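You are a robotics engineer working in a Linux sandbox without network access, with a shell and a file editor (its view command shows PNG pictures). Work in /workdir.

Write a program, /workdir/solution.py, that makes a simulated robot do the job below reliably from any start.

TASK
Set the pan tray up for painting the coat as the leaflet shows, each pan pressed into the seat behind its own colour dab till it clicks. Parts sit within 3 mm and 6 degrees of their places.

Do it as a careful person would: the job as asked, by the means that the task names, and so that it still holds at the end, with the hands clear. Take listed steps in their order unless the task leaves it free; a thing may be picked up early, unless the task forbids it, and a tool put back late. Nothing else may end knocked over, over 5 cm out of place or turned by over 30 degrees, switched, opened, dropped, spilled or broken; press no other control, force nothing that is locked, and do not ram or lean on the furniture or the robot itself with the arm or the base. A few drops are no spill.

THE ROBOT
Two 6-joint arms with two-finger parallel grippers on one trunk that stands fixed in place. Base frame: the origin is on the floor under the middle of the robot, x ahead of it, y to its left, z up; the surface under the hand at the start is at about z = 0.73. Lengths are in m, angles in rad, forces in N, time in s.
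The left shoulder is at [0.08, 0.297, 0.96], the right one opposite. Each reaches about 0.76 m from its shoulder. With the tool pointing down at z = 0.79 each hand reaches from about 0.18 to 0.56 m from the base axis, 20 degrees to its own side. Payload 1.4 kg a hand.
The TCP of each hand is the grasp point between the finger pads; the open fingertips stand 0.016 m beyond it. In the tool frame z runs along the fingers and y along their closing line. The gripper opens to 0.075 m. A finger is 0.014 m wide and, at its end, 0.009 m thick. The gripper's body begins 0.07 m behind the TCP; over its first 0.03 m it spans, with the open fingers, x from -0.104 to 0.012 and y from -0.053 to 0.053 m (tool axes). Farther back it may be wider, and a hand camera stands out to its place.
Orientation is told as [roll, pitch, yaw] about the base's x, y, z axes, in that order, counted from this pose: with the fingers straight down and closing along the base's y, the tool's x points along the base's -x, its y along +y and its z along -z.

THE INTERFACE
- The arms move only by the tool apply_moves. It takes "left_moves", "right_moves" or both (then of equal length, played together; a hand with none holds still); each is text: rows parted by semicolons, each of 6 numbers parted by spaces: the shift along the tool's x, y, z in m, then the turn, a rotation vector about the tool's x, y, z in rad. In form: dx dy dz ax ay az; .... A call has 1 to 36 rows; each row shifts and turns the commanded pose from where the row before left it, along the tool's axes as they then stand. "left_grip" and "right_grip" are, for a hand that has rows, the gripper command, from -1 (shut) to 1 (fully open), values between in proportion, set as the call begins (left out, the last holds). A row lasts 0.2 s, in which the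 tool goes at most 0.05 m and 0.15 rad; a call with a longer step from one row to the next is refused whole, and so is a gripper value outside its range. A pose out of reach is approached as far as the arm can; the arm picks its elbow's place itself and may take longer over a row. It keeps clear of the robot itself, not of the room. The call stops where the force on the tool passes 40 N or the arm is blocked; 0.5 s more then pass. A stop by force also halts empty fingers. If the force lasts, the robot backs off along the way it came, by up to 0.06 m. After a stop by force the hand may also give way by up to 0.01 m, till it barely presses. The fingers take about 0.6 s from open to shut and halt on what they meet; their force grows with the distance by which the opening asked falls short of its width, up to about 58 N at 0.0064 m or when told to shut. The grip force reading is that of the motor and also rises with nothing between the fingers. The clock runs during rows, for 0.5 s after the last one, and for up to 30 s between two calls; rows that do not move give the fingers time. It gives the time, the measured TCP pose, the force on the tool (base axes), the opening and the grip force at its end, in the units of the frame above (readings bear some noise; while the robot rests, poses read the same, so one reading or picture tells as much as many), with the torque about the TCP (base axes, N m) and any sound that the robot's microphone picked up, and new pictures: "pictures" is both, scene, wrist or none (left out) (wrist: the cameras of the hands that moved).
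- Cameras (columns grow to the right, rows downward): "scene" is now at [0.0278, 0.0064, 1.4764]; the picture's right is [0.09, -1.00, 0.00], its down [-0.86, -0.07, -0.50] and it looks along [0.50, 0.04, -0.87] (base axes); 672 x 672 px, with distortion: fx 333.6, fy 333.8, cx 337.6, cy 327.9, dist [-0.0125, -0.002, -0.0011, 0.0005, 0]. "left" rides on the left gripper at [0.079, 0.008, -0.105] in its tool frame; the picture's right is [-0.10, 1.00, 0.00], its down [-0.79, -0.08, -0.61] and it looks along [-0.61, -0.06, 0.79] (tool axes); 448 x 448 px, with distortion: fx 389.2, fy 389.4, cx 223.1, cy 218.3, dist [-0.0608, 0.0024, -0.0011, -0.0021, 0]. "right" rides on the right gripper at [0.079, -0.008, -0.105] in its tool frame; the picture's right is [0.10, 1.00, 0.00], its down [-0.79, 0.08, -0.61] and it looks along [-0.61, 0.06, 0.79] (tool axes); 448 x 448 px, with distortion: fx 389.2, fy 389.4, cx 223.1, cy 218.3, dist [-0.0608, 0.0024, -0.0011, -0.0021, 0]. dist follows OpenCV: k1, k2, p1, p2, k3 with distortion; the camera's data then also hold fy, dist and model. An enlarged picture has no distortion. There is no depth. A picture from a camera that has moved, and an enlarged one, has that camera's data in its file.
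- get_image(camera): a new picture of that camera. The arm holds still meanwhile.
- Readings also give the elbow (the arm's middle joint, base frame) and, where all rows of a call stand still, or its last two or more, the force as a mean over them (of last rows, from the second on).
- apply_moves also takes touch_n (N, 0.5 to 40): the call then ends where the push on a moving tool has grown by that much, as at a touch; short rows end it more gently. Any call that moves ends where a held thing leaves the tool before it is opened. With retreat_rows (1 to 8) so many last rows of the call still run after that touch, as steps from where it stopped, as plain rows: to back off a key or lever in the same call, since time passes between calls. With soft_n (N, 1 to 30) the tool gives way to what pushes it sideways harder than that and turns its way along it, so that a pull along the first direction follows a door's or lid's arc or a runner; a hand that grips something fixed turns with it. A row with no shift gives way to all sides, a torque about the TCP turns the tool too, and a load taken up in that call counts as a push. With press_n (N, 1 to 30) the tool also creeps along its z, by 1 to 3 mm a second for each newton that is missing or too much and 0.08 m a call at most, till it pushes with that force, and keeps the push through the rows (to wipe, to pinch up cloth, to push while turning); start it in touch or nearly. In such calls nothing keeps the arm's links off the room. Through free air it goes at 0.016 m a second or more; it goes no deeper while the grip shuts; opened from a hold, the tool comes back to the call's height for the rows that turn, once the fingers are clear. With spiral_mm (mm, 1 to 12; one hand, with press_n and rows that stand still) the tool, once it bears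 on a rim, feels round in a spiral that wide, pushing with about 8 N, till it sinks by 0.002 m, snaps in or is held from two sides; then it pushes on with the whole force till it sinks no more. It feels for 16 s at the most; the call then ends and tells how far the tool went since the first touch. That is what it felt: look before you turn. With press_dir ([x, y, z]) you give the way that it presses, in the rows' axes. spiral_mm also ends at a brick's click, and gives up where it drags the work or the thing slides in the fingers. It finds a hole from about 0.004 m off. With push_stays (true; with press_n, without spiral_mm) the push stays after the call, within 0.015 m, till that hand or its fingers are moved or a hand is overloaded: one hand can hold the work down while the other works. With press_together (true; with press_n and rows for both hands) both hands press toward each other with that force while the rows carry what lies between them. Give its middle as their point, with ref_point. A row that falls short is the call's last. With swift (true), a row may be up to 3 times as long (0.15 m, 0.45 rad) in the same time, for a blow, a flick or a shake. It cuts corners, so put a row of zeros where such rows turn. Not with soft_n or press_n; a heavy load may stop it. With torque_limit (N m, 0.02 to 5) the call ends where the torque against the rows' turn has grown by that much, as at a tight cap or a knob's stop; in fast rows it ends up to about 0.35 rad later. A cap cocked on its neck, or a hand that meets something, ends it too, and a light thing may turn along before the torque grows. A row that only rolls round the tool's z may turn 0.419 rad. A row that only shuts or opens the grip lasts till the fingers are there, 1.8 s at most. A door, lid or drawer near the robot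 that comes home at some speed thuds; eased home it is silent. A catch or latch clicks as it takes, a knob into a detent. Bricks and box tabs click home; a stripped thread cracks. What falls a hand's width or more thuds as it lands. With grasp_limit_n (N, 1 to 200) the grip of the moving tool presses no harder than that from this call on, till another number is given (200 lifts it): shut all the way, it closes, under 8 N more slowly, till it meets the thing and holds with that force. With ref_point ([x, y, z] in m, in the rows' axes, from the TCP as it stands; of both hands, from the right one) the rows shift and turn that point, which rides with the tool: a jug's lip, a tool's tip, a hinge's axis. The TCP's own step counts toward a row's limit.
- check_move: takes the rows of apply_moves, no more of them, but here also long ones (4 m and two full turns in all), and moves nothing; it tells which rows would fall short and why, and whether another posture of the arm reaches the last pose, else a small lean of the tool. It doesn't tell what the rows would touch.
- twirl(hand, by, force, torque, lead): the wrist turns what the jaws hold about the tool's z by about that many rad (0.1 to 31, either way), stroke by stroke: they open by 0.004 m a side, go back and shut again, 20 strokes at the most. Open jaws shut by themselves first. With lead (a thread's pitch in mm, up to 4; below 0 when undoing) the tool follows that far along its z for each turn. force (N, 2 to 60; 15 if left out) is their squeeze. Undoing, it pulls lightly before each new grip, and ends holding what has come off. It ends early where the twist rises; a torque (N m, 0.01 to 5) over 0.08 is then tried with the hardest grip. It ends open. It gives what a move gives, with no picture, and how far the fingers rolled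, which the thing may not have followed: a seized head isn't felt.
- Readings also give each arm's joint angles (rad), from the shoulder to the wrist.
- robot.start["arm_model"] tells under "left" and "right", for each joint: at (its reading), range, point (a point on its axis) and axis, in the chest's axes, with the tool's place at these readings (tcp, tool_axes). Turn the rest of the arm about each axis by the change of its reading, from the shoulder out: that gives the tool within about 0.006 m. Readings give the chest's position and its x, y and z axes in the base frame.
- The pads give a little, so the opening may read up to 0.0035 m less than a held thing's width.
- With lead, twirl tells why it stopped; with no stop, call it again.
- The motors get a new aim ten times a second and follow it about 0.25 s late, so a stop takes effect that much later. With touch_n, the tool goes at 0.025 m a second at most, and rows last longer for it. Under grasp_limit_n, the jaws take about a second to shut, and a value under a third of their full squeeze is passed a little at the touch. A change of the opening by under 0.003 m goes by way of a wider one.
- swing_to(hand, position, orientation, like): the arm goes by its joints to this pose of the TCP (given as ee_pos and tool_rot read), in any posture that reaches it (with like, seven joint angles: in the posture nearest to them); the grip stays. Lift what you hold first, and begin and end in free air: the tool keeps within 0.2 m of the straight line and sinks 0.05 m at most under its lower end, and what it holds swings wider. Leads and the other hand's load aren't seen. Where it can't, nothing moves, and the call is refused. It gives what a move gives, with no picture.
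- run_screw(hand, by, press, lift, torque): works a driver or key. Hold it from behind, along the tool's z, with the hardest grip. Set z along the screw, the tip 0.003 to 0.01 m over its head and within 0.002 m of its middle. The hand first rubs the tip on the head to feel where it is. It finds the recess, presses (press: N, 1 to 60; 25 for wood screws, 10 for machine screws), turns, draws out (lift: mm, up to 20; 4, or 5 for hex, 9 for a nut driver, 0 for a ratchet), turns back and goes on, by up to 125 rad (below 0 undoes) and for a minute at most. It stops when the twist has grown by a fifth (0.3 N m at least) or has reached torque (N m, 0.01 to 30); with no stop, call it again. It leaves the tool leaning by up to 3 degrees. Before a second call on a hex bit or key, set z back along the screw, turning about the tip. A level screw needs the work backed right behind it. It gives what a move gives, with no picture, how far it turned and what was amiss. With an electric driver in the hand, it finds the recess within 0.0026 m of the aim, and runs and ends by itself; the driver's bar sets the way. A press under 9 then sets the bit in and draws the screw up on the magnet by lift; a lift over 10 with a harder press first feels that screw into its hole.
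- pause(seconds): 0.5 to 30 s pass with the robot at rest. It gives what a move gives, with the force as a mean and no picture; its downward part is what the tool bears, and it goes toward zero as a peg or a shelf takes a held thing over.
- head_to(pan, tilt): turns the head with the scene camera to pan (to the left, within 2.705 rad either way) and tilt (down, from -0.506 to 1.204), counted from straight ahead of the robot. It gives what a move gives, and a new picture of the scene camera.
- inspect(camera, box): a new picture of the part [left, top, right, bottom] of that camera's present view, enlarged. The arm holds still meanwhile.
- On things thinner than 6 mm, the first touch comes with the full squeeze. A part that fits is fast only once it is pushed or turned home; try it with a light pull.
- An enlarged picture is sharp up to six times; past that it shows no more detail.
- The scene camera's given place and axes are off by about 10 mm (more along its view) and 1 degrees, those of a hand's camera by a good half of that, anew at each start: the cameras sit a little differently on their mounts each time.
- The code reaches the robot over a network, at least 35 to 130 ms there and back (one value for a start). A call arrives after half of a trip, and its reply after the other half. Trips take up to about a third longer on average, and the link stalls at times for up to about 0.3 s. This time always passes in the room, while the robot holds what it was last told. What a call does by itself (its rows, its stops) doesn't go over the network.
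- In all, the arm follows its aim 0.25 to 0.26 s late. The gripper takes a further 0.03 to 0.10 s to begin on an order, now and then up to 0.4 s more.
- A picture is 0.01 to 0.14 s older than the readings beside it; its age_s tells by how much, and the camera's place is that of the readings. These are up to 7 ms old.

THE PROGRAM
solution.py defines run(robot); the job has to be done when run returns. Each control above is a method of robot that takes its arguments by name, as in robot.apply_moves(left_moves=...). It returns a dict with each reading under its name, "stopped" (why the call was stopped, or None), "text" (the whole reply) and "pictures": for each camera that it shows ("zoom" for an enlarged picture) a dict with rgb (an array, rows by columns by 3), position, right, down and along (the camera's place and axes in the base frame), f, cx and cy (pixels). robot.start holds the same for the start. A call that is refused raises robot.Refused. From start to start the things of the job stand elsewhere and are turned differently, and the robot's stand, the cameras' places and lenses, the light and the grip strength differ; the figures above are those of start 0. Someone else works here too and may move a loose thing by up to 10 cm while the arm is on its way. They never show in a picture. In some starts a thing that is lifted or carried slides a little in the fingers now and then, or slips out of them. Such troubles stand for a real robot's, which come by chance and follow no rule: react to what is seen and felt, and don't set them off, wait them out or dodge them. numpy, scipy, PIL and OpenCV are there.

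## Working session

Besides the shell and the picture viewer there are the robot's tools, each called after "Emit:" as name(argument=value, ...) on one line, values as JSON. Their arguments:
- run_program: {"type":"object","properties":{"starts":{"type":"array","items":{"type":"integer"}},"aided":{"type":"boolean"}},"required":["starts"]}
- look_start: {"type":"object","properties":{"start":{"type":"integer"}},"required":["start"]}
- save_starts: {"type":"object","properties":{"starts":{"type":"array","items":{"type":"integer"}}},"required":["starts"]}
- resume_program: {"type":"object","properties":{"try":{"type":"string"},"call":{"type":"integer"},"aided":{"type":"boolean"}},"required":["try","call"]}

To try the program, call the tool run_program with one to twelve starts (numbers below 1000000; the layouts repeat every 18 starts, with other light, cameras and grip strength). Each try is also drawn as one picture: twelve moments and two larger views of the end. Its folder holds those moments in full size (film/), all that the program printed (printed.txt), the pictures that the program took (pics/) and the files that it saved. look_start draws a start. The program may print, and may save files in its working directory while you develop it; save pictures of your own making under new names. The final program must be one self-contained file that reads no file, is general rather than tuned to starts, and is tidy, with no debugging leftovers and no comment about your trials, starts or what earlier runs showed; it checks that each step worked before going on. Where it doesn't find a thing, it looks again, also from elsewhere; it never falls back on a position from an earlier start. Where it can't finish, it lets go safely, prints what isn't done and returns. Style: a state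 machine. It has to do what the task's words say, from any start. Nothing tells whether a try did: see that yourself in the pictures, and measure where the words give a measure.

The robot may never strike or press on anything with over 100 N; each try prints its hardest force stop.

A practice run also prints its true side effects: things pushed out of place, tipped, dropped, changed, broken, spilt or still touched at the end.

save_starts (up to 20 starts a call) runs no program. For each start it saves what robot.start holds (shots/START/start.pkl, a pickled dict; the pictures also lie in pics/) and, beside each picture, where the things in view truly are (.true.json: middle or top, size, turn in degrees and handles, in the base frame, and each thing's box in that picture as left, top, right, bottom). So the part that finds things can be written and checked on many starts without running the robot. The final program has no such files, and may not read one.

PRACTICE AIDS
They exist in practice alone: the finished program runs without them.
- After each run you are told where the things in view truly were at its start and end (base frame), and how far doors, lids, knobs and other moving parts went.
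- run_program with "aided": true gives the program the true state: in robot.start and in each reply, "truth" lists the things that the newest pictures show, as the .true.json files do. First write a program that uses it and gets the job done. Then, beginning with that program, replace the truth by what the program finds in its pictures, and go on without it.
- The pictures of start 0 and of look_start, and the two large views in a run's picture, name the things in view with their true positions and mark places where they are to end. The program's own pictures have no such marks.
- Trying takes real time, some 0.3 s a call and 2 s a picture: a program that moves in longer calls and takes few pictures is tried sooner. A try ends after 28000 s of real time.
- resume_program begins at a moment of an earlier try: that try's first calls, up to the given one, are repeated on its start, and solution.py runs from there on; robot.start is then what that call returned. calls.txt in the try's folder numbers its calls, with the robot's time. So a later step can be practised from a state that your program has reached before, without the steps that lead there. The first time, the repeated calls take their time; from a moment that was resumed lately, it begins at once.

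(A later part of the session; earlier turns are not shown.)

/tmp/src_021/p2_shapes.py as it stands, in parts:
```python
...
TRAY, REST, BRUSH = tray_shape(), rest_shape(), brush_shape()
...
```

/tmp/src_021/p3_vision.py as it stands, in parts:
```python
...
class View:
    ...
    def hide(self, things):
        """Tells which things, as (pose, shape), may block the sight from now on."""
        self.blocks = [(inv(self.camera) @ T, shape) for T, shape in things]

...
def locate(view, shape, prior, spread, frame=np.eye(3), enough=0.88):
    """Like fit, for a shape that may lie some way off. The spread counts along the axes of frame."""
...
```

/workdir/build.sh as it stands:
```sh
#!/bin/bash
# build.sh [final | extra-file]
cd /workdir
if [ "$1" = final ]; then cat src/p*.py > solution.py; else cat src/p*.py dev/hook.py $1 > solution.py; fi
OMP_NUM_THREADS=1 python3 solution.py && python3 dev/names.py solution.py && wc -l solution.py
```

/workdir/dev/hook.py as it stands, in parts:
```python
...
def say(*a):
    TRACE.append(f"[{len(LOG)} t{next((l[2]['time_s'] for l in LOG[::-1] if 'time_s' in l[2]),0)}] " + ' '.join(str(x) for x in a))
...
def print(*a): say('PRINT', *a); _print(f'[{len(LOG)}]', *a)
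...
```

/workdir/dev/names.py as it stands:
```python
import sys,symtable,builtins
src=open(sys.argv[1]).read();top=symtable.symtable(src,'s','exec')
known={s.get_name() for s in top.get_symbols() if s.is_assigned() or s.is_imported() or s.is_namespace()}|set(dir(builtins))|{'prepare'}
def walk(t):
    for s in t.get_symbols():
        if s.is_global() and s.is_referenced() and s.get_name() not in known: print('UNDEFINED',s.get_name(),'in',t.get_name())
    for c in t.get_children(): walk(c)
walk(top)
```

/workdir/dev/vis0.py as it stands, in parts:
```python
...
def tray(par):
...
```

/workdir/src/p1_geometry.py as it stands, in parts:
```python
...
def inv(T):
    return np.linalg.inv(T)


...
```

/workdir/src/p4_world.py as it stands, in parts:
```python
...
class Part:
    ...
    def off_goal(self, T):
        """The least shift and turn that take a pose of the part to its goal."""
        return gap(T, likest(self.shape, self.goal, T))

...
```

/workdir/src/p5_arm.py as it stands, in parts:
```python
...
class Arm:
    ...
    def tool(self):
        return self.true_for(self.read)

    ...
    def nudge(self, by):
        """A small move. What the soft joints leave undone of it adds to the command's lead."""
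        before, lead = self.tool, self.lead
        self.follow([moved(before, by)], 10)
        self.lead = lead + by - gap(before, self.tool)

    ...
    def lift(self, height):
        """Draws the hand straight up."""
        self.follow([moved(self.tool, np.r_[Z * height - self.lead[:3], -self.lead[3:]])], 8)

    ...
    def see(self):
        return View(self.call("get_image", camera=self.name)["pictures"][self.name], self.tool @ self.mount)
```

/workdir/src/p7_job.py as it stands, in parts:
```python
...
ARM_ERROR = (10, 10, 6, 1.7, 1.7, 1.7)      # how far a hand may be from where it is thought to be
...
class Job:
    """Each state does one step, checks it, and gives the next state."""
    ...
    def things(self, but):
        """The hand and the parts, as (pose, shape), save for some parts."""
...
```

```bash
cd /workdir; for i in 1 2 3 4 5; do echo "--- x$i"; cat dev/x$i.py | head -40; done; cat dev/data.py | head -50
```

```text
--- x1
def prepare(job):
    f=Job.choose
    def g(j):
        for i,p in enumerate(j.world.parts):
            if i not in (0,1,3,5,11,12,13,14): p.tries=99
        return f(j)
    Job.choose=g
--- x2
def prepare(job):
    f=Job.choose
    extra={}
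    def g(j):
        for i,p in enumerate(j.world.parts):
            if i not in (0,1,2): p.tries=99
        if j.part and j.part.home and extra.setdefault(j.part.name,0)<2:
            extra[j.part.name]+=1; say('extra poke'); return j.secure
        return f(j)
    Job.choose=g
    r=Job.release
    def h(j):
        i=j.world.parts.index(j.part)
        if j.part.fast and i in (1,):
            for k in range(25):
                if not j.part.fast: break
                j.arm.nudge(np.array([0,0,2.5,0,0,0.]))
                say('  pull',k,j.arm.lead[:3].round(1),j.arm.reply[j.arm.name+'_contact_force'],j.arm.read[2,3].round(1))
            if not j.part.fast:
                j.arm.follow([raised(j.leg.end@inv(j.grip),2)],10)
        return r(j)
    Job.release=h
--- x3
def prepare(job):
    f=Job.choose
    done=[]
    def g(j):
        if not done and all(a.fixes for a in j.arms):
            done.append(1)
            for i,p in enumerate(j.world.parts):
                if i>5: p.tries=99
                else:
                    p.home=p.clicked=True;p.T=p.goal
            for p in j.world.parts[:6]:
                p.post=(j.arms[0],raised(plan_push(j.world,j.arms[0],p),22))
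            j.catches=0
        return f(j)
    Job.choose=g
--- x4
def prepare(job):
    f=Job.finish
    def g(j):
        before=j.catches
        for p in j.world.parts[:10] if j.world else []:
            if p.clicked and p.post:
                try:
                    j.part=p;j.arm=j.arms[[a.name for a in j.arms].index(p.post[0].name)];j.park(but=j.arm)
                    c=j.catches;p.crooked=0;say('audit',p.name);j.secure()
                    if j.catches!=c: print('AUDIT',p.name,j.catches-c)
                except Trouble as t: print('audit trouble',p.name,t)
        return f(j)
    Job.finish=g
--- x5
def prepare(job):
    f=Job.choose
    def g(j):
        for i,p in enumerate(j.world.parts):
            if i not in (10,11): p.tries=99
        if j.world.parts[10].relays or j.world.parts[10].tries>5: j.world.parts[10].tries=j.world.parts[11].tries=99
        return f(j)
    Job.choose=g
    lw=Arm.leeway
    Arm.leeway=lambda a,t: lw(a,t)+6
from lib import *
_c={}
def loadc(run):
    if run not in _c: _c[run]=load(run)
    return _c[run]
def worldof(D,s):
    w=World(D['tray'],D['leaflet'],D['tones'][:10])
    for p,T,h in zip(w.parts,s['Ts'],s['homes']): p.T=T;p.home=h
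    return w
def cases(pattern,name):
    "yields (run, snap before, snap after, view factory, world)"
    for d in sorted(glob.glob('/workdir/runs/'+pattern)):
        run=d.split('/')[-1]
        try: D=loadc(run)
        except Exception: continue
        S=D['snap']
        for i,s in enumerate(S):
            if s['name']=='in '+name:
                a=next(t for t in S[i:] if t['name']==name)
                yield run,s,a,D
def viewof(run,s,a,D,but=None,tool=None,held=True):
    w=worldof(D,s);tool=s['tool'] if tool is None else tool
    v=runview(run,a['pic'],tool@a['mount'],D)
    th=[(tool,hand_shape(s['width']))]+[(p.T,p.shape) for i,p in enumerate(w.parts) if p.T is not None and i!=but]
    if s['grip'] is not None and but!=s['part']: th.append((tool@s['grip'],w.parts[s['part']].shape))
    v.hide(th);take_light(v,w.mat)
    return v,w
```

```bash
cd /workdir; cat > dev/x7.py <<'EOF'
def prepare(job):
    f=Job.choose
    def g(j):
        for i,p in enumerate(j.world.parts):
            if i not in (11,): p.tries=99
        return f(j)
    Job.choose=g
    def measure(j,label):
        arm,part,world=j.arm,j.part,j.world
        view=arm.see(); view.hide(j.things(but=[]))
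        T,s,_=locate(view,TRAY,world.tray,np.array(ARM_ERROR))
        true=world.tray@inv(T)@arm.tool
        say('   ',label,'lead',arm.lead[:3].round(1),'read',-part.off_goal(arm.tool@j.grip)[:5].round(2),'seen',-part.off_goal(true@j.grip)[:5].round(2),f'{s:.2f}','F',arm.reply[arm.name+'_contact_force'],'q',arm.reply[arm.name+'_joint angles'])
    pr=Job.press; done=[]
    def p(j):
        if done: return pr(j)
        done.append(1); arm=j.arm
        for k in range(5): arm.nudge(np.zeros(6)); measure(j,'null')
        for ax,n in ((1,6),(0,6)):
            for sg,m in ((1,n),(-1,2*n),(1,n)):
                for k in range(m):
                    by=np.zeros(6); by[ax]=sg*0.8; arm.nudge(by); measure(j,f'{"xyz"[ax]}{sg:+d}')
        for k in range(10): arm.nudge(np.array([0.3,0,-1.5,0,0,0])); measure(j,'z-')
        for k in range(14): arm.nudge(np.array([-1.,0,0,0,0,0])); measure(j,'x-')
        arm.lift(8)
        return j.line_up
    Job.press=p
    fin=Job.finish
    def fin2(j):
        for p in j.world.parts: p.home=True
        return fin(j)
    Job.finish=fin2
EOF
./build.sh dev/x7.py
```

```text
1959 solution.py
```

Emit:
run_program(starts=[13,2], aided=true)

```text
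start 13: the program ran to its end; ended at 394 s after 239 calls; force stops 0; side effects: none; picture: runs/024_start13/film.png
truly, at the start (base frame, m): steel dipper middle [0.397, -0.154, 0.753], turned -24.0 degrees; steel dipper middle [0.209, -0.164, 0.75], turned -55.0 degrees; mixing dish middle [0.503, -0.32, 0.739], turned -2.0 degrees; black brush rest middle [0.39, -0.29, 0.747], turned 10.0 degrees; blue sable brush middle [0.276, -0.172, 0.751], turned 180.0 degrees; yellow sable brush middle [0.336, -0.172, 0.751], turned 180.0 degrees; olive green pan middle [0.27, 0.385, 0.745], turned -90.0 degrees; ultramarine blue pan middle [0.27, 0.327, 0.745], turned -90.0 degrees; lemon yellow pan middle [0.27, 0.269, 0.745], turned -90.0 degrees; crimson red pan middle [0.345, 0.385, 0.745], turned -90.0 degrees; chestnut orange pan middle [0.345, 0.327, 0.745], turned -90.0 degrees; rose pink pan middle [0.33, 0.267, 0.745], turned -99.0 degrees; white pan middle [0.42, 0.385, 0.745], turned -90.0 degrees; black pan middle [0.431, 0.327, 0.745], turned -159.0 degrees; violet pan middle [0.42, 0.269, 0.745], turned -90.0 degrees; umber brown pan middle [0.488, 0.392, 0.745], turned -138.0 degrees
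truly, at the end (base frame, m): steel dipper middle [0.397, -0.154, 0.753], turned -24.0 degrees; steel dipper middle [0.408, -0.017, 0.764], turned 73.0 degrees; mixing dish middle [0.503, -0.32, 0.739], turned -2.0 degrees; black brush rest middle [0.39, -0.29, 0.746], turned 10.0 degrees; blue sable brush middle [0.275, -0.172, 0.751], turned 0.0 degrees; yellow sable brush middle [0.336, -0.172, 0.751], turned -180.0 degrees; olive green pan middle [0.27, 0.385, 0.745], turned -90.0 degrees; ultramarine blue pan middle [0.27, 0.327, 0.745], turned -90.0 degrees; lemon yellow pan middle [0.27, 0.269, 0.745], turned -90.0 degrees; crimson red pan middle [0.345, 0.385, 0.745], turned -90.0 degrees; chestnut orange pan middle [0.345, 0.327, 0.745], turned -90.0 degrees; rose pink pan middle [0.33, 0.267, 0.745], turned -99.0 degrees; white pan middle [0.42, 0.385, 0.745], turned -90.0 degrees; black pan middle [0.431, 0.327, 0.745], turned -159.0 degrees; violet pan middle [0.42, 0.269, 0.745], turned -90.0 degrees; umber brown pan middle [0.488, 0.392, 0.745], turned -138.0 degrees
real 586 cpu 215 calls 239 catches 0 pops 0

start 2: the program ran to its end; ended at 256 s after 201 calls; force stops 0; side effects: none; picture: runs/024_start2/film.png
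truly, at the start (base frame, m): steel dipper middle [0.495, -0.137, 0.753], turned -16.0 degrees; mixing dish middle [0.34, 0.191, 0.747], turned -50.0 degrees; black brush rest middle [0.727, -0.168, 0.742], turned -85.0 degrees; blue sable brush middle [0.376, -0.122, 0.751], turned 180.0 degrees; yellow sable brush middle [0.436, -0.122, 0.751], turned 180.0 degrees; olive green pan middle [0.37, 0.435, 0.745], turned -90.0 degrees; ultramarine blue pan middle [0.37, 0.377, 0.745], turned -90.0 degrees; lemon yellow pan middle [0.37, 0.319, 0.745], turned -90.0 degrees; crimson red pan middle [0.445, 0.435, 0.745], turned -90.0 degrees; chestnut orange pan middle [0.445, 0.377, 0.745], turned -90.0 degrees; rose pink pan middle [0.445, 0.319, 0.745], turned -90.0 degrees; white pan middle [0.52, 0.435, 0.745], turned -90.0 degrees; black pan middle [0.52, 0.377, 0.745], turned -90.0 degrees; violet pan middle [0.52, 0.319, 0.745], turned -90.0 degrees; umber brown pan middle [0.582, 0.419, 0.745], turned 150.0 degrees; pan tray work mat middle [0.49, 0.13, 0.742], turned -90.0 degrees
truly, at the end (base frame, m): steel dipper middle [0.495, -0.137, 0.753], turned -16.0 degrees; steel dipper middle [0.508, 0.032, 0.764], turned -61.0 degrees; mixing dish middle [0.34, 0.191, 0.747], turned -50.0 degrees; black brush rest middle [0.727, -0.168, 0.742], turned -85.0 degrees; blue sable brush middle [0.376, -0.122, 0.751], turned 180.0 degrees; yellow sable brush middle [0.436, -0.122, 0.751], turned 180.0 degrees; olive green pan middle [0.37, 0.435, 0.745], turned -90.0 degrees; ultramarine blue pan middle [0.37, 0.377, 0.745], turned -90.0 degrees; lemon yellow pan middle [0.37, 0.319, 0.745], turned -90.0 degrees; crimson red pan middle [0.445, 0.435, 0.745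], turned -90.0 degrees; chestnut orange pan middle [0.445, 0.377, 0.745], turned -90.0 degrees; rose pink pan middle [0.445, 0.319, 0.745], turned -90.0 degrees; white pan middle [0.52, 0.435, 0.745], turned -90.0 degrees; black pan middle [0.52, 0.377, 0.745], turned -90.0 degrees; violet pan middle [0.52, 0.319, 0.745], turned -90.0 degrees; umber brown pan middle [0.582, 0.419, 0.745], turned 150.0 degrees
real 382 cpu 127 calls 201 catches 0 pops 0
```

```bash
cd /workdir; grep -E "==|lead.*read" runs/024_start13/trace.txt | sed -E 's/ t[0-9.]+\]//; s/ +/ /g; s/ q \[([-0-9.]+), ([-0-9.]+), 0.0, ([-0-9.]+), ([-0-9.]+), ([-0-9.]+).*/ q \1 \2 \3 \4 \5/' | cut -c1-190
```

```text
[11 == front dipper at [ 191. -152. 750.] tilt 20: right c10.4 w38/52 lean 23,40 slack 42,38 via [ 442. -109. 753.]
[13 == front dipper at [ 191. -152. 751.] tilt 12: right c9.4 w38/52 lean 28,40 slack 40,38 via [ 442. -109. 753.]
[46 == front dipper at [ 436. -112. 753.] tilt 0: right c1.2 w38/52 lean 0,0 slack 43,36 
[63 null lead [1.3 0. 2.8] read [-2.17 0.96 6.08 -0.29 0.13] seen [-0.93 0.54 6.99 -0.19 0.02] 0.83 F [0.3, 0.2, -1.4] q 0.585 0.89 1.328 0.929 1.538
[65 null lead [1.3 0. 2.8] read [-2.17 0.96 6.08 -0.29 0.13] seen [-0.96 0.5 6.96 -0.18 0.01] 0.83 F [0.0, 0.6, -0.1] q 0.585 0.89 1.328 0.929 1.538
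[67 null lead [1.4 0.1 2.9] read [-2.27 0.86 5.98 -0.29 0.13] seen [-0.98 0.37 6.81 -0.14 -0.04] 0.85 F [1.2, 0.1, -0.2] q 0.585 0.89 1.328 0.929 1.538
[69 null lead [1.4 0.1 2.9] read [-2.27 0.86 5.98 -0.29 0.13] seen [-1. 0.53 6.98 -0.23 0.06] 0.82 F [1.4, -0.3, -0.8] q 0.585 0.89 1.328 0.929 1.538
[71 null lead [1.4 0.1 2.9] read [-2.27 0.86 5.98 -0.29 0.13] seen [-1.02 0.34 6.76 -0.15 -0.01] 0.84 F [0.1, 0.0, -0.4] q 0.585 0.89 1.328 0.929 1.538
[73 y+1 lead [1.7 0.5 2.9] read [-2.57 1.26 5.99 -0.29 0.13] seen [-0.97 0.52 6.95 -0.18 0.02] 0.83 F [-0.6, -0.8, -0.2] q 0.585 0.89 1.328 0.929 1.538
[75 y+1 lead [0.7 0.4 2.3] read [-1.66 2.16 6.58 -0.25 0.09] seen [ 0.18 1.12 7.19 -0.02 -0.18] 0.85 F [0.1, 0.2, -0.9] q 0.585 0.892 1.323 0.929 1.538
[77 y+1 lead [-0.1 0.2 1.9] read [-0.84 3.18 6.98 -0.17 0.01] seen [ 1.12 1.76 7.83 0.04 -0.29] 0.86 F [-0.9, -1.6, -0.2] q 0.586 0.894 1.318 0.932 1.538
[79 y+1 lead [-0.1 0.9 1.9] read [-0.81 3.29 6.98 -0.09 -0.07] seen [ 1.14 1.82 7.79 0.03 -0.27] 0.87 F [-1.5, -1.0, 0.3] q 0.586 0.894 1.318 0.932 1.538
[81 y+1 lead [-0.1 1.6 1.9] read [-0.81 3.39 6.98 -0.09 -0.07] seen [ 1.12 1.93 7.83 0.04 -0.3 ] 0.87 F [-1.4, -0.6, 0.8] q 0.586 0.894 1.318 0.932 1.538
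[83 y+1 lead [-0.8 0.5 1.4] read [-0.08 5.3 7.47 -0.01 -0.15] seen [ 2.12 3.6 8.42 0.15 -0.38] 0.87 F [-1.4, -1.4, 0.1] q 0.59 0.897 1.307 0.935 1.538
[85 y-1 lead [-1. -0.3 1.4] read [ 0.12 5.3 7.47 -0.01 -0.15] seen [ 2.08 3.67 8.39 0.13 -0.39] 0.87 F [-0.1, -0.3, -0.3] q 0.59 0.897 1.307 0.934 1.538
[87 y-1 lead [-0.6 -0.3 1.7] read [-0.31 4.49 7.18 -0.09 -0.07] seen [ 1.54 3.4 8.04 0.1 -0.28] 0.88 F [0.6, -0.5, -0.6] q 0.588 0.897 1.309 0.934 1.538
[89 y-1 lead [ 0.5 -0.4 3.1] read [-1.46 3.76 5.78 -0.25 0.09] seen [ 0.2 2.57 6.83 -0.05 -0.09] 0.86 F [1.1, -0.3, 0.0] q 0.588 0.897 1.314 0.934 1.538
[91 y-1 lead [ 1.5 -0.1 4. ] read [-2.41 2.67 4.88 -0.29 0.29] seen [-1.02 1.9 5.78 -0.13 0.1 ] 0.85 F [0.5, 1.0, 0.2] q 0.588 0.897 1.319 0.932 1.536
[93 y-1 lead [ 1.5 -0.9 4.1] read [-2.41 2.67 4.78 -0.29 0.29] seen [-1.07 2.03 5.91 -0.23 0.14] 0.83 F [0.6, 0.1, -0.7] q 0.588 0.897 1.319 0.932 1.536
[95 y-1 lead [ 1.6 -0.7 4.4] read [-2.53 1.66 4.48 -0.37 0.37] seen [-1.54 1.41 5.26 -0.14 0.23] 0.84 F [1.0, 0.3, -1.1] q 0.586 0.897 1.321 0.932 1.536
[97 y-1 lead [ 1.5 -1. 4.4] read [-2.43 1.16 4.48 -0.37 0.37] seen [-1.61 1.39 5.28 -0.12 0.16] 0.84 F [-0.7, -0.7, 0.1] q 0.585 0.895 1.323 0.93 1.536
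[99 y-1 lead [ 1.6 -2.2 4.4] read [-2.51 1.57 4.48 -0.29 0.29] seen [-1.59 1.27 5.24 -0.12 0.23] 0.85 F [0.6, 1.2, -0.4] q 0.585 0.895 1.325 0.929 1.536
[101 y-1 lead [ 1.6 -2.4 4.6] read [-2.51 0.97 4.28 -0.29 0.29] seen [-1.75 0.93 5.05 -0.1 0.12] 0.85 F [0.9, 0.8, -0.5] q 0.585 0.894 1.328 0.925 1.536
[103 y-1 lead [ 1.5 -1.1 5.9] read [-2.4 -1.13 2.98 -0.29 0.29] seen [-1.58 -0.7 3.79 -0.31 0.19] 0.83 F [3.1, 1.4, -0.5] q 0.581 0.892 1.337 0.92 1.536
[105 y-1 lead [ 1.6 -1.4 5.9] read [-2.59 -1.62 2.98 -0.25 0.25] seen [-1.57 -0.94 3.7 -0.06 -0.07] 0.85 F [-0.1, 0.3, -1.3] q 0.579 0.888 1.346 0.913 1.536
[107 y-1 lead [ 1.5 -2.4 5.9] read [-2.45 -1.44 2.98 -0.25 0.08] seen [-1.56 -1.11 3.63 0.01 -0.11] 0.85 F [1.5, 0.9, -0.6] q 0.579 0.887 1.346 0.911 1.536
[109 y+1 lead [ 1.6 -1.6 5.9] read [-2.57 -1.41 2.97 -0.17 0.17] seen [-1.51 -0.88 3.96 -0.15 -0.01] 0.82 F [0.4, 0.6, -0.3] q 0.579 0.888 1.346 0.911 1.536
[111 y+1 lead [ 1.8 -1.1 5.6] read [-2.78 -1.12 3.28 -0.21 0.21] seen [-1.51 -1.01 4.22 -0.11 -0.01] 0.85 F [-1.3, -1.0, 0.2] q 0.581 0.888 1.344 0.915 1.536
[113 y+1 lead [ 1. -0.9 4. ] read [-1.97 -0.51 4.87 -0.17 0.17] seen [-0.79 -0.46 5.82 -0.14 -0.05] 0.81 F [-1.9, -0.5, -0.4] q 0.581 0.888 1.337 0.92 1.536
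[115 y+1 lead [ 1.4 -0.2 3.9] read [-2.39 -0.42 4.98 -0.25 0.25] seen [-0.95 -0.57 5.93 -0.19 -0.02] 0.80 F [-0.9, -0.9, 0.6] q 0.581 0.888 1.337 0.922 1.536
[117 y+1 lead [ 1.2 -0.3 3.5] read [-2.15 0.46 5.38 -0.25 0.09] seen [-0.52 -0.29 6.55 -0.14 -0.06] 0.82 F [-1.2, 0.1, -0.2] q 0.583 0.888 1.335 0.922 1.536
[119 y+1 lead [ 0.9 -0.1 2.8] read [-1.83 1.08 6.08 -0.17 0.01] seen [ 0.2 0.19 7.39 -0.1 -0.12] 0.81 F [-1.3, -1.9, -0.6] q 0.583 0.888 1.33 0.925 1.536
[121 x+1 lead [ 1.2 -0.2 2.5] read [-1.31 1.19 6.38 -0.09 -0.07] seen [ 0.6 0.5 7.68 -0.05 -0.17] 0.81 F [-2.0, -0.7, -1.3] q 0.583 0.888 1.328 0.925 1.536
[123 x+1 lead [ 0.4 -0.8 1.6] read [ 0.31 1.79 7.27 -0.05 -0.12] seen [ 1.85 1.25 8.65 0.04 -0.32] 0.82 F [-1.2, -1.2, 0.3] q 0.583 0.89 1.321 0.929 1.536
[125 x+1 lead [ 0.1 -0.9 2.2] read [ 1.35 1.9 6.67 -0.13 0.13] seen [ 2.96 1.78 7.88 0.09 -0.28] 0.87 F [-4.6, -3.1, 0.4] q 0.581 0.899 1.307 0.937 1.536
[127 x+1 lead [ 0.5 -1. 2. ] read [ 1.8 1.99 6.88 -0.09 -0.07] seen [ 3.01 1.83 7.9 0.07 -0.28] 0.86 F [-1.2, 0.3, 0.6] q 0.581 0.899 1.307 0.935 1.536
[129 x+1 lead [ 0.7 -1. 2.4] read [ 2.4 1.99 6.48 -0.09 -0.08] seen [ 3.51 2.12 7.49 0.05 -0.29] 0.86 F [-0.4, -0.2, -0.1] q 0.581 0.902 1.304 0.937 1.536
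[131 x+1 lead [ 1. -0.8 2.7] read [ 2.87 1.77 6.18 -0.17 0. ] seen [ 3.78 2.07 7.08 0.05 -0.24] 0.88 F [-1.7, 0.1, -0.1] q 0.579 0.904 1.299 0.939 1.536
[133 x-1 lead [ 0.2 -0.8 2.7] read [ 2.87 1.77 6.18 -0.17 0. ] seen [ 3.85 2.08 7.15 0.08 -0.24] 0.87 F [-1.0, -0.8, 0.1] q 0.579 0.904 1.299 0.939 1.536
[135 x-1 lead [-0.5 -1. 2.6] read [ 2.77 1.97 6.28 -0.17 0. ] seen [ 3.73 1.95 7.02 0.05 -0.21] 0.87 F [1.1, 0.2, -0.6] q 0.579 0.904 1.3 0.939 1.536
[137 x-1 lead [-0.4 -1.1 3.1] read [ 1.83 2.09 5.77 -0.17 0.17] seen [ 3.22 1.55 6.57 0. -0.11] 0.87 F [0.5, -0.4, 0.7] q 0.581 0.904 1.302 0.939 1.536
[139 x-1 lead [ 0.2 -0.8 4. ] read [ 0.49 1.77 4.88 -0.29 0.29] seen [ 2.05 0.82 5.74 -0.14 0.07] 0.87 F [1.2, 0.9, -0.5] q 0.581 0.904 1.306 0.939 1.536
[141 x-1 lead [2.1 1.1 6. ] read [-2.33 -0.17 2.89 -0.62 0.69] seen [-0.74 -0.68 4.03 -0.5 0.57] 0.82 F [-1.5, -0.8, 0.7] q 0.581 0.902 1.316 0.937 1.536
[143 x-1 lead [1.3 0.9 5.9] read [-2.31 0.06 2.98 -0.49 0.65] seen [-0.71 -0.64 4.12 -0.5 0.55] 0.81 F [0.9, 0.4, -0.4] q 0.581 0.902 1.316 0.937 1.536
[145 x-1 lead [1.5 0.4 6.2] read [-3.31 0.56 2.68 -0.49 0.65] seen [-1.24 -0.81 3.62 -0.54 0.61] 0.82 F [1.2, 0.7, 0.2] q 0.585 0.902 1.319 0.934 1.536
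[147 x-1 lead [0.8 0.4 6.1] read [-3.41 0.56 2.78 -0.49 0.65] seen [-1.32 -0.79 3.68 -0.49 0.58] 0.82 F [2.9, 1.8, -1.0] q 0.583 0.901 1.323 0.932 1.536
[149 x-1 lead [0.3 0.3 6. ] read [-3.68 0.67 2.88 -0.41 0.57] seen [-1.44 -0.77 3.79 -0.4 0.43] 0.83 F [2.3, 1.6, -0.8] q 0.585 0.897 1.328 0.927 1.536
[151 x-1 lead [-0.4 0.2 6.1] read [-3.75 0.79 2.77 -0.29 0.45] seen [-1.57 -0.74 3.97 -0.34 0.32] 0.83 F [0.8, 0.0, 1.0] q 0.585 0.894 1.333 0.922 1.536
[153 x-1 lead [-0.8 -0. 5. ] read [-4.15 0.99 3.87 -0.29 0.45] seen [-2.02 -0.46 4.59 -0.33 0.3 ] 0.81 F [2.3, 0.1, -0.4] q 0.586 0.892 1.335 0.923 1.536
[155 x-1 lead [-1.6 -0.1 5. ] read [-4.15 1.09 3.87 -0.29 0.45] seen [-2.04 -0.45 4.63 -0.32 0.29] 0.81 F [2.1, 0.9, -0.4] q 0.586 0.892 1.337 0.923 1.536
[157 x+1 lead [-0.8 -0.1 5. ] read [-4.15 1.09 3.87 -0.29 0.45] seen [-2.04 -0.43 4.67 -0.34 0.28] 0.81 F [2.5, 0.6, -1.2] q 0.586 0.89 1.337 0.923 1.536
[159 x+1 lead [ 0.1 -0.1 5. ] read [-4.25 1.09 3.87 -0.29 0.45] seen [-2.05 -0.41 4.71 -0.33 0.29] 0.81 F [1.4, 0.0, 0.3] q 0.586 0.89 1.337 0.923 1.536
[161 x+1 lead [0.8 0.1 4.9] read [-4.15 0.89 3.97 -0.29 0.45] seen [-2.07 -0.37 4.83 -0.32 0.28] 0.81 F [-0.1, -0.6, -0.5] q 0.586 0.89 1.335 0.923 1.536
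[163 x+1 lead [ 0.4 -0.2 3.9] read [-2.9 1.17 4.98 -0.29 0.29] seen [-1.18 0.25 6.04 -0.26 0.15] 0.82 F [-0.5, -0.2, -0.9] q 0.585 0.89 1.33 0.927 1.536
[165 x+1 lead [1.1 0. 3.9] read [-2.8 0.97 4.98 -0.29 0.29] seen [-1.16 0.3 6.09 -0.25 0.12] 0.82 F [-0.1, 0.3, -0.2] q 0.585 0.89 1.33 0.927 1.536
[167 x+1 lead [ 0.8 -0.1 2.8] read [-1.79 1.08 6.08 -0.25 0.25] seen [-0.3 0.82 7.23 -0.14 0.07] 0.81 F [-1.4, -0.7, -0.3] q 0.583 0.892 1.325 0.93 1.536
[169 z- lead [ 0.9 -0.2 1.3] read [-1.57 1.18 6.07 -0.21 0.2 ] seen [-0.24 0.86 7.25 -0.16 0.06] 0.81 F [-0.5, -0.4, 0.3] q 0.583 0.892 1.325 0.929 1.536
[171 z- lead [ 1.6 -0.3 0.8] read [-1.9 1.27 5.08 -0.29 0.29] seen [-0.39 0.47 5.84 -0. 0.08] 0.86 F [-1.7, -1.5, -0.3] q 0.583 0.894 1.323 0.93 1.536
[173 z- lead [1.6 0.1 1.7] read [-1.64 0.89 2.67 -0.29 0.45] seen [-0.57 0.33 3.61 -0.09 0.25] 0.85 F [-1.4, -1.1, -0.6] q 0.583 0.901 1.323 0.927 1.536
[175 z- lead [ 1.4 -0.3 0.9] read [-1.21 1.3 1.97 -0.21 0.37] seen [-0.06 0.62 2.99 -0.06 0.16] 0.85 F [-1.4, -0.8, 0.3] q 0.583 0.902 1.321 0.923 1.536
[177 z- lead [2. 0.3 0.8] read [-1.44 0.69 0.57 -0.29 0.45] seen [-0.05 0.53 1.71 -0.15 0.23] 0.83 F [-2.0, -1.4, -0.3] q 0.581 0.906 1.321 0.922 1.536
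[179 z- lead [1.8 0.4 0.9] read [-0.97 0.58 -1.02 -0.37 0.53] seen [-0.1 0.37 0.55 -0.16 0.29] 0.85 F [-1.4, 0.0, 1.3] q 0.581 0.909 1.321 0.92 1.536
[181 z- lead [ 2.2 0.1 -0.9] read [-1.04 0.89 -0.73 -0.29 0.45] seen [-0.06 0.41 0.57 -0.17 0.28] 0.85 F [-1.6, -1.4, 1.3] q 0.581 0.908 1.321 0.92 1.536
[183 z- lead [ 2.4 -0. -2.3] read [-0.94 0.99 -0.83 -0.29 0.45] seen [-0.01 0.36 0.53 -0.15 0.29] 0.85 F [-2.4, -1.2, 2.6] q 0.581 0.909 1.321 0.92 1.536
[185 z- lead [ 2.4 0.2 -3.7] read [-0.64 0.79 -0.93 -0.29 0.45] seen [ 0.09 0.33 0.54 -0.14 0.27] 0.85 F [-1.9, -0.8, 2.4] q 0.581 0.909 1.319 0.922 1.536
[187 z- lead [ 2.7 0.2 -5.1] read [-0.65 0.79 -1.03 -0.29 0.45] seen [ 0.17 0.33 0.55 -0.14 0.28] 0.86 F [-1.6, -0.8, 2.6] q 0.581 0.911 1.319 0.922 1.536
[189 x- lead [ 1.8 -0. -5.2] read [-0.75 0.99 -0.93 -0.29 0.45] seen [ 0.22 0.31 0.54 -0.14 0.28] 0.85 F [-1.2, -0.6, 2.0] q 0.581 0.909 1.319 0.92 1.536
[191 x- lead [ 0.9 -0. -5.1] read [-0.85 0.99 -1.03 -0.29 0.45] seen [ 0.26 0.29 0.53 -0.13 0.27] 0.85 F [0.0, 0.0, 3.6] q 0.581 0.909 1.319 0.92 1.536
[193 x- lead [ 0.2 -0.4 -5.1] read [-1.22 1.4 -1.03 -0.21 0.37] seen [ 0.24 0.27 0.5 -0.05 0.21] 0.85 F [1.3, 0.6, 3.3] q 0.583 0.909 1.323 0.918 1.534
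[195 x- lead [-0.8 -0.4 -5.1] read [-1.22 1.4 -1.03 -0.21 0.37] seen [ 0.25 0.27 0.49 -0.06 0.21] 0.86 F [0.1, 1.9, 3.6] q 0.583 0.908 1.323 0.918 1.534
[197 x- lead [-1.2 -1. -5.2] read [-1.78 2.01 -0.93 -0.13 0.21] seen [0.21 0.25 0.4 0.08 0.07] 0.85 F [1.2, 0.4, 4.3] q 0.585 0.904 1.33 0.909 1.534
[199 x- lead [-1.9 -1.1 -5.1] read [-2.01 2.12 -1.03 0.03 -0.03] seen [ 0.15 0.24 0.31 0.22 -0.17] 0.85 F [0.9, -0.6, 3.3] q 0.585 0.899 1.34 0.901 1.534
[201 x- lead [-2.7 -1.1 -5. ] read [-2.16 2.15 -1.14 0.19 -0.19] seen [ 0.08 0.23 0.26 0.35 -0.38] 0.86 F [1.2, -0.3, 2.8] q 0.585 0.895 1.347 0.894 1.534
[203 x- lead [-3.6 -1.2 -5.1] read [-2.22 2.33 -1.03 0.19 -0.36] seen [-0.01 0.24 0.27 0.43 -0.5 ] 0.85 F [1.4, 0.0, 3.9] q 0.585 0.892 1.353 0.888 1.534
[205 x- lead [-4.4 -1.2 -5.2] read [-2.38 2.35 -0.94 0.32 -0.48] seen [-0.11 0.25 0.32 0.52 -0.66] 0.86 F [2.0, -0.5, 3.4] q 0.586 0.888 1.36 0.883 1.534
[207 x- lead [-5.3 -1.2 -5.3] read [-2.48 2.35 -0.84 0.32 -0.48] seen [-0.23 0.28 0.36 0.54 -0.66] 0.86 F [2.4, 0.1, 2.5] q 0.586 0.888 1.36 0.883 1.534
[209 x- lead [-6. -1.2 -5.2] read [-2.75 2.36 -0.84 0.4 -0.56] seen [-0.36 0.32 0.39 0.59 -0.77] 0.86 F [2.0, 0.1, 2.7] q 0.586 0.885 1.367 0.876 1.534
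[211 x- lead [-6.9 -1.1 -5.3] read [-2.8 2.26 -0.74 0.48 -0.73] seen [-0.53 0.3 0.43 0.69 -0.92] 0.86 F [3.9, 0.2, 2.9] q 0.586 0.881 1.374 0.871 1.534
[213 x- lead [-7.7 -1.1 -5.2] read [-3. 2.26 -0.84 0.48 -0.73] seen [-0.58 0.27 0.43 0.72 -0.91] 0.85 F [2.4, -0.1, 3.3] q 0.586 0.881 1.374 0.871 1.534
[215 x- lead [-8.4 -1. -5.1] read [-3.23 2.18 -0.95 0.64 -0.97] seen [-0.69 0.24 0.51 0.86 -1.2 ] 0.86 F [2.9, -0.5, 2.9] q 0.586 0.876 1.384 0.86 1.534
```

```bash
cd /workdir; cat dev/tr.py; awk -F'[][ ]' '$2>=110 && $2<=131' runs/020_start13/trace.txt | cut -c1-150; cd dev; python3 tr.py 020_start13 "rose pink" 128 218 | cut -c1-150; ls ../runs/020_start13/ | grep -E "ov_0(141|154|184|200)"
```

```text
"tr.py RUN name from to : truth of a thing per call"
from data import *
run,name,a,b=sys.argv[1],sys.argv[2],int(sys.argv[3]),int(sys.argv[4])
D=loadc(run)
for i in range(a,b+1):
    n,k,r=D['log'][i-1]
    arm='left' if 'left_moves' in k or k.get('camera')=='left' else 'right'
    t=[t for t in r.get('truth') or [] if name in t['name']]
    print(i,n[:5],'' if arm+'_ee_pos' not in r else f"{arm[0]} {(1000*np.array(r[arm+'_ee_pos'])).round(1)} w{1000*r[arm+'_width']:.1f} g{r[arm+'_finger_force']} F{r[arm+'_contact_force']}",r.get('heard') or '',' | '.join(f"{(1000*np.array(x['centre'])).round(1)} yaw {x['yaw']:.1f} tilt {x['tilt']:.1f}" for x in t))
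[113 t207.3]   bearing 0.92 d [-0.  -0.6 -0.3 -0.  -0.2 -0.1] 
[113 t207.3]   check 1.00 off [ 0.1 -0.  -1.1 -1.   0.1  0. ] home True
[113 t207.3] == pan 5 of the back row at [313. 278. 745.] tilt 0: left c4.6 w34/48 lean 10,10 slack 33,40 
[116 t219.7]   spot 1.00 d [-1.5 -3.3  0.3 -0.7  0.1  0. ] err [-25.6  15.5   1.6  -1.8  -2.9  -0.9]
[119 t222.7]   spot 0.99 d [ 0.1  0.   0.  -0.1  0.   0. ] err [-25.3  15.9   1.6  -1.9  -2.9  -0.9]
[125 t229.1]   feel 0.93 w 32.5 grip-plan [ 1.7 -0.2 -0.1  0.1 -0.4 -0.1]
[128 t241.3]   feel 0.76 w 32.6 grip-plan [ 2.1 -0.2  0.4  0.1 -1.3 -0.1]
[128 t241.3]   bearing 0.90 d [ 0.3  0.9  0.6  0.1  0.  -0.1] off [ 4.   3.5 23.  -0.7 -0.2  0.7]
[130 t243.6]   feel 0.84 w 32.6 grip-plan [ 2.7 -0.3  0.9  0.1 -0.6 -0.1]
[130 t243.6]   bearing 0.88 d [ 0.1  0.1  0.2 -0.   0.1  0. ] off [-0.7  0.1  8.9  0.4  0.1 -0.3]
128 get_i   [472.  42. 778.] yaw 91.0 tilt 2.0
129 apply l [468.8  43.3 786. ] w32.6 g57.3 F[-0.7, 0.8, 0.4]  [467.  38. 764.] yaw 90.0 tilt 2.0
130 get_i   [467.  38. 764.] yaw 90.0 tilt 2.0
131 apply l [469.1  43.8 783.5] w32.6 g56.8 F[-6.3, 3.4, 0.2]  [467.  38. 762.] yaw 90.0 tilt 3.0
132 apply l [469.4  42.8 782.4] w32.6 g56.8 F[0.0, 0.9, 2.1]  [468.  38. 760.] yaw 90.0 tilt 2.0
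133 apply l [469.8  43.3 782.7] w32.6 g56.5 F[1.0, -0.5, 1.8]  [468.  38. 760.] yaw 90.0 tilt 2.0
134 apply l [470.1  44.1 782.3] w32.6 g57.2 F[1.9, -0.7, 4.0]  [468.  38. 760.] yaw 90.0 tilt 2.0
135 apply l [469.3  42.4 781.9] w32.6 g57.3 F[-8.1, 6.5, 2.9]  [468.  37. 760.] yaw 90.0 tilt 2.0
136 apply l [470.1  43.5 782.1] w32.6 g57.5 F[-1.1, 0.3, 2.1]  [468.  37. 760.] yaw 90.0 tilt 2.0
137 apply l [470.1  43.5 781.9] w32.6 g56.9 F[0.1, 0.2, 4.3]  [468.  37. 760.] yaw 90.0 tilt 2.0
138 apply l [470.4  43.5 782. ] w32.6 g56.9 F[4.3, -3.0, 5.6]  [468.  37. 760.] yaw 90.0 tilt 2.0
139 apply l [469.8  42.7 781.5] w32.6 g57.6 F[-5.1, 3.8, 7.5]  [469.  37. 760.] yaw 90.0 tilt 2.0
140 apply l [470.2  42.5 781.6] w32.6 g57.2 F[-1.5, 2.0, 6.8]  [469.  37. 760.] yaw 90.0 tilt 2.0
141 get_i   [469.  37. 760.] yaw 90.0 tilt 2.0
142 apply l [470.4  42.  782.3] w32.6 g57.6 F[-2.7, 2.5, 1.7]  [469.  37. 760.] yaw 90.0 tilt 2.0
143 apply l [469.5  42.7 783. ] w32.6 g56.8 F[-1.3, 0.4, 0.2]  [468.  37. 761.] yaw 90.0 tilt 2.0
144 get_i   [468.  37. 761.] yaw 90.0 tilt 2.0
145 apply l [470.3  43.8 782.7] w32.6 g57.5 F[0.7, -1.0, -1.1]  [468.  37. 760.] yaw 90.0 tilt 2.0
146 apply l [469.9  42.7 782.4] w32.6 g56.8 F[2.3, -0.5, 1.2]  [468.  36. 760.] yaw 90.0 tilt 2.0
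147 apply l [469.9  42.9 782. ] w32.6 g57.2 F[0.0, -1.0, 1.1]  [468.  36. 760.] yaw 90.0 tilt 1.0
148 apply l [469.8  42.9 781.9] w32.6 g57.2 F[2.4, -0.6, 3.6]  [468.  36. 760.] yaw 90.0 tilt 1.0
149 apply l [470.3  43.9 781.5] w32.6 g56.7 F[2.3, -1.3, 4.0]  [468.  36. 760.] yaw 90.0 tilt 1.0
150 apply l [469.9  43.2 781.7] w32.6 g57.3 F[0.6, -1.2, 4.0]  [468.  36. 760.] yaw 90.0 tilt 1.0
151 apply l [469.9  43.2 781.6] w32.6 g56.9 F[-0.7, 0.5, 4.3]  [468.  36. 760.] yaw 90.0 tilt 1.0
152 apply l [470.   43.1 781.5] w32.6 g57.6 F[-2.1, 1.5, 3.5]  [468.  36. 760.] yaw 90.0 tilt 1.0
153 apply l [470.1  43.2 781.3] w32.6 g57.3 F[1.0, -0.1, 5.3]  [468.  36. 760.] yaw 90.0 tilt 1.0
154 get_i   [468.  36. 760.] yaw 90.0 tilt 1.0
155 apply l [470.1  41.8 781.9] w32.6 g57.3 F[-2.0, 0.7, 1.1]  [468.  36. 760.] yaw 90.0 tilt 1.0
156 apply l [469.3  41.6 784.8] w32.6 g57.1 F[1.9, -1.1, -2.2]  [467.  36. 762.] yaw 89.0 tilt 1.0
157 get_i   [467.  36. 762.] yaw 89.0 tilt 1.0
158 apply l [470.4  41.4 786.3] w32.6 g56.6 F[-2.0, 1.1, -0.2]  [469.  35. 765.] yaw 90.0 tilt 1.0
159 apply l [470.8  41.4 787.3] w32.6 g57.3 F[-5.2, 4.2, 0.2]  [469.  35. 766.] yaw 90.0 tilt 1.0
160 apply l [470.9  40.8 787.7] w32.6 g56.9 F[0.1, 1.5, 0.0]  [469.  35. 766.] yaw 90.0 tilt 1.0
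161 apply l [470.4  41.3 785.3] w32.6 g57.6 F[0.2, 0.6, 0.8]  [469.  35. 764.] yaw 90.0 tilt 1.0
162 apply l [469.3  42.2 782.6] w32.6 g57.5 F[-3.7, 2.8, -0.1]  [468.  36. 761.] yaw 90.0 tilt 1.0
163 apply l [469.9  42.1 782.1] w32.6 g57.1 F[-2.1, 0.8, 0.7]  [468.  36. 760.] yaw 90.0 tilt 1.0
164 apply l [470.1  41.1 781.6] w32.6 g56.4 F[-5.3, 4.7, 2.1]  [469.  36. 760.] yaw 90.0 tilt 1.0
165 apply l [470.5  41.4 781.8] w32.6 g57.0 F[-0.6, 0.5, 4.0]  [469.  36. 760.] yaw 90.0 tilt 1.0
166 apply l [470.7  41.7 781.8] w32.6 g56.8 F[0.4, -0.6, 3.8]  [469.  36. 760.] yaw 90.0 tilt 1.0
167 apply l [470.7  41.9 781.6] w32.6 g57.1 F[1.2, -0.6, 5.9]  [469.  35. 760.] yaw 90.0 tilt 1.0
168 get_i   [469.  35. 760.] yaw 90.0 tilt 1.0
169 apply l [470.8  41.3 782.6] w32.6 g57.4 F[-1.8, 1.2, -0.2]  [469.  35. 761.] yaw 90.0 tilt 1.0
170 apply l [471.   40.7 788.9] w32.6 g57.2 F[1.8, -0.7, -0.8]  [469.  35. 767.] yaw 90.0 tilt 1.0
171 get_i   [469.  35. 767.] yaw 90.0 tilt 1.0
172 apply l [471.2  40.9 791.3] w32.6 g56.6 F[-0.6, -0.3, -0.7]  [469.  35. 769.] yaw 90.0 tilt 1.0
173 apply l [469.1  43.3 785.9] w32.6 g57.4 F[0.2, -0.9, -0.8]  [467.  37. 764.] yaw 90.0 tilt 1.0
174 get_i   [467.  37. 764.] yaw 90.0 tilt 1.0
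175 apply l [468.2  45.1 783.5] w32.6 g57.8 F[1.8, -0.4, 0.3]  [466.  38. 761.] yaw 90.0 tilt 1.0
176 apply l [469.   44.7 783.4] w32.6 g57.2 F[-0.4, 0.6, -0.4]  [466.  38. 761.] yaw 90.0 tilt 1.0
177 apply l [470.2  45.1 783.1] w32.6 g57.3 F[-0.2, 0.3, -0.4]  [467.  38. 761.] yaw 90.0 tilt 1.0
178 apply l [471.8  44.8 782.5] w32.6 g57.0 F[-0.4, -0.9, 1.0]  [469.  37. 761.] yaw 90.0 tilt 1.0
179 apply l [471.8  44.7 782. ] w32.6 g56.7 F[1.2, -0.3, 1.1]  [469.  37. 760.] yaw 90.0 tilt 1.0
180 apply l [472.1  45.  781.8] w32.6 g57.4 F[-1.4, 0.0, 2.0]  [469.  37. 760.] yaw 90.0 tilt 1.0
181 apply l [472.   44.9 781.7] w32.6 g56.9 F[1.5, -0.8, 3.1]  [469.  37. 760.] yaw 90.0 tilt 1.0
182 apply l [472.   44.9 781.5] w32.6 g57.5 F[0.3, 0.2, 4.7]  [470.  37. 760.] yaw 90.0 tilt 1.0
183 apply l [471.9  45.  781.4] w32.6 g57.3 F[1.1, -1.3, 4.8]  [470.  37. 760.] yaw 90.0 tilt 1.0
184 get_i   [470.  37. 760.] yaw 90.0 tilt 1.0
185 apply l [471.4  44.4 782.5] w32.6 g57.1 F[-1.4, 0.5, -0.1]  [469.  38. 761.] yaw 90.0 tilt 1.0
186 apply l [471.2  43.2 789.1] w32.6 g56.9 F[-1.1, 0.6, -0.7]  [469.  37. 767.] yaw 90.0 tilt 1.0
187 get_i   [469.  37. 767.] yaw 90.0 tilt 1.0
188 apply l [471.5  43.2 789.2] w32.6 g57.3 F[1.2, -0.6, -0.4]  [470.  37. 767.] yaw 90.0 tilt 1.0
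189 apply l [471.5  44.  787.7] w32.6 g57.3 F[1.8, -0.8, 0.3]  [469.  38. 765.] yaw 90.0 tilt 1.0
190 apply l [471.6  43.9 787.5] w32.6 g57.3 F[-1.5, 1.1, -0.6]  [470.  38. 765.] yaw 90.0 tilt 1.0
191 apply l [472.4  42.9 786.8] w32.6 g57.5 F[0.4, -0.3, 0.1]  [471.  37. 765.] yaw 90.0 tilt 1.0
192 apply l [472.4  43.1 785.1] w32.6 g56.8 F[0.0, 0.5, 0.0]  [470.  37. 763.] yaw 90.0 tilt 1.0
193 apply l [471.   43.6 782. ] w32.6 g57.1 F[-2.9, 2.2, 1.4]  [469.  38. 760.] yaw 90.0 tilt 1.0
194 apply l [471.4  44.2 782.1] w32.6 g57.0 F[0.5, -0.9, 1.2]  [469.  38. 760.] yaw 90.0 tilt 1.0
195 apply l [471.4  44.  782. ] w32.6 g57.7 F[1.2, -0.6, 1.8]  [469.  38. 760.] yaw 90.0 tilt 1.0
196 apply l [471.3  43.9 781.8] w32.6 g57.7 F[2.5, -1.2, 3.1]  [469.  38. 760.] yaw 90.0 tilt 1.0
197 apply l [470.9  43.  781.5] w32.6 g57.0 F[-8.6, 5.6, 3.0]  [469.  38. 760.] yaw 90.0 tilt 1.0
198 apply l [471.4  43.3 781.7] w32.6 g57.1 F[-1.4, 1.5, 3.4]  [470.  37. 760.] yaw 90.0 tilt 1.0
199 apply l [471.5  43.6 781.5] w32.6 g57.3 F[-1.3, 0.6, 4.8]  [470.  37. 760.] yaw 90.0 tilt 1.0
200 get_i   [470.  37. 760.] yaw 90.0 tilt 1.0
201 apply l [471.8  43.5 782.3] w32.6 g56.8 F[2.0, -2.1, 0.3]  [470.  37. 760.] yaw 90.0 tilt 1.0
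202 apply l [471.5  44.  787.2] w32.6 g56.7 F[1.1, -1.5, -0.5]  [469.  38. 765.] yaw 90.0 tilt 1.0
203 get_i   [469.  38. 765.] yaw 90.0 tilt 1.0
204 apply l [471.3  43.7 787.2] w32.6 g56.8 F[0.8, -0.2, -0.9]  [469.  38. 765.] yaw 90.0 tilt 1.0
205 apply l [469.9  45.  786.8] w32.6 g56.9 F[-2.8, 0.2, 0.2]  [468.  39. 765.] yaw 90.0 tilt 1.0
206 apply l [470.1  43.8 786.6] w32.6 g57.1 F[-1.0, 1.2, 0.3]  [469.  38. 765.] yaw 90.0 tilt 1.0
207 apply l [470.3  44.5 785.7] w32.6 g56.7 F[0.6, 0.7, 0.5]  [468.  38. 764.] yaw 90.0 tilt 1.0
208 apply l [469.5  44.4 783.6] w32.6 g57.5 F[1.2, -1.0, 0.9]  [468.  39. 762.] yaw 90.0 tilt 1.0
209 apply l [469.   44.1 782.7] w32.6 g56.3 F[0.9, 0.3, 0.6]  [468.  39. 761.] yaw 90.0 tilt 1.0
210 apply l [469.4  44.6 781.3] w32.6 g56.5 F[-1.1, 0.8, 0.4]  [468.  39. 760.] yaw 90.0 tilt 1.0
211 apply l [469.4  44.7 781.1] w32.6 g57.1 F[-1.0, 1.1, 0.7]  [468.  39. 760.] yaw 90.0 tilt 1.0
212 apply l [469.1  45.  779.9] w32.6 g57.5 F[-7.3, 5.2, 1.1]  [468.  39. 758.] yaw 90.0 tilt 1.0
213 apply l [469.3  44.8 777.8] w32.6 g57.4 F[-2.0, 1.7, 0.7] snap [468.  40. 756.] yaw 90.0 tilt 1.0
214 apply l [469.5  44.9 777.7] w32.6 g57.3 F[-4.5, 3.8, 0.1]  [468.  40. 756.] yaw 90.0 tilt 1.0
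215 apply l [469.8  44.6 778.1] w46.4 g0.1 F[-2.5, 1.5, 1.5]  [468.  40. 756.] yaw 90.0 tilt 0.0
216 apply l [470.3  45.5 808.4] w46.4 g0.0 F[-0.2, -0.1, -0.4]  [468.  40. 756.] yaw 90.0 tilt 0.0
217 get_i   [468.  40. 756.] yaw 90.0 tilt 0.0
218 apply l [418.5 266.  803.6] w38.3 g0.1 F[1.9, -0.4, -1.1]  [468.  40. 756.] yaw 90.0 tilt 0.0
ov_0141_feel.jpg
ov_0141_tray.jpg
ov_0154_feel.jpg
ov_0154_tray.jpg
ov_0184_feel.jpg
ov_0184_tray.jpg
ov_0200_feel.jpg
ov_0200_tray.jpg
```

```bash
cd /workdir; ls runs/020_start13/ | grep -E "ov_01(25|28|30)"; python3 - <<'EOF'
import cv2,numpy as np
ims=[cv2.imread(f'/workdir/runs/020_start13/ov_{n}_feel.jpg') for n in ('0125','0130','0200')]
print(ims[0].shape)
c=[cv2.resize(i[330:700,270:640],None,fx=1.5,fy=1.5,interpolation=cv2.INTER_CUBIC) for i in ims]
cv2.imwrite('/tmp/a.png',np.hstack(c))
EOF
```

```text
ov_0125_feel.jpg
ov_0128_feel.jpg
ov_0128_tray.jpg
ov_0130_feel.jpg
ov_0130_tray.jpg
(896, 896, 3)
```

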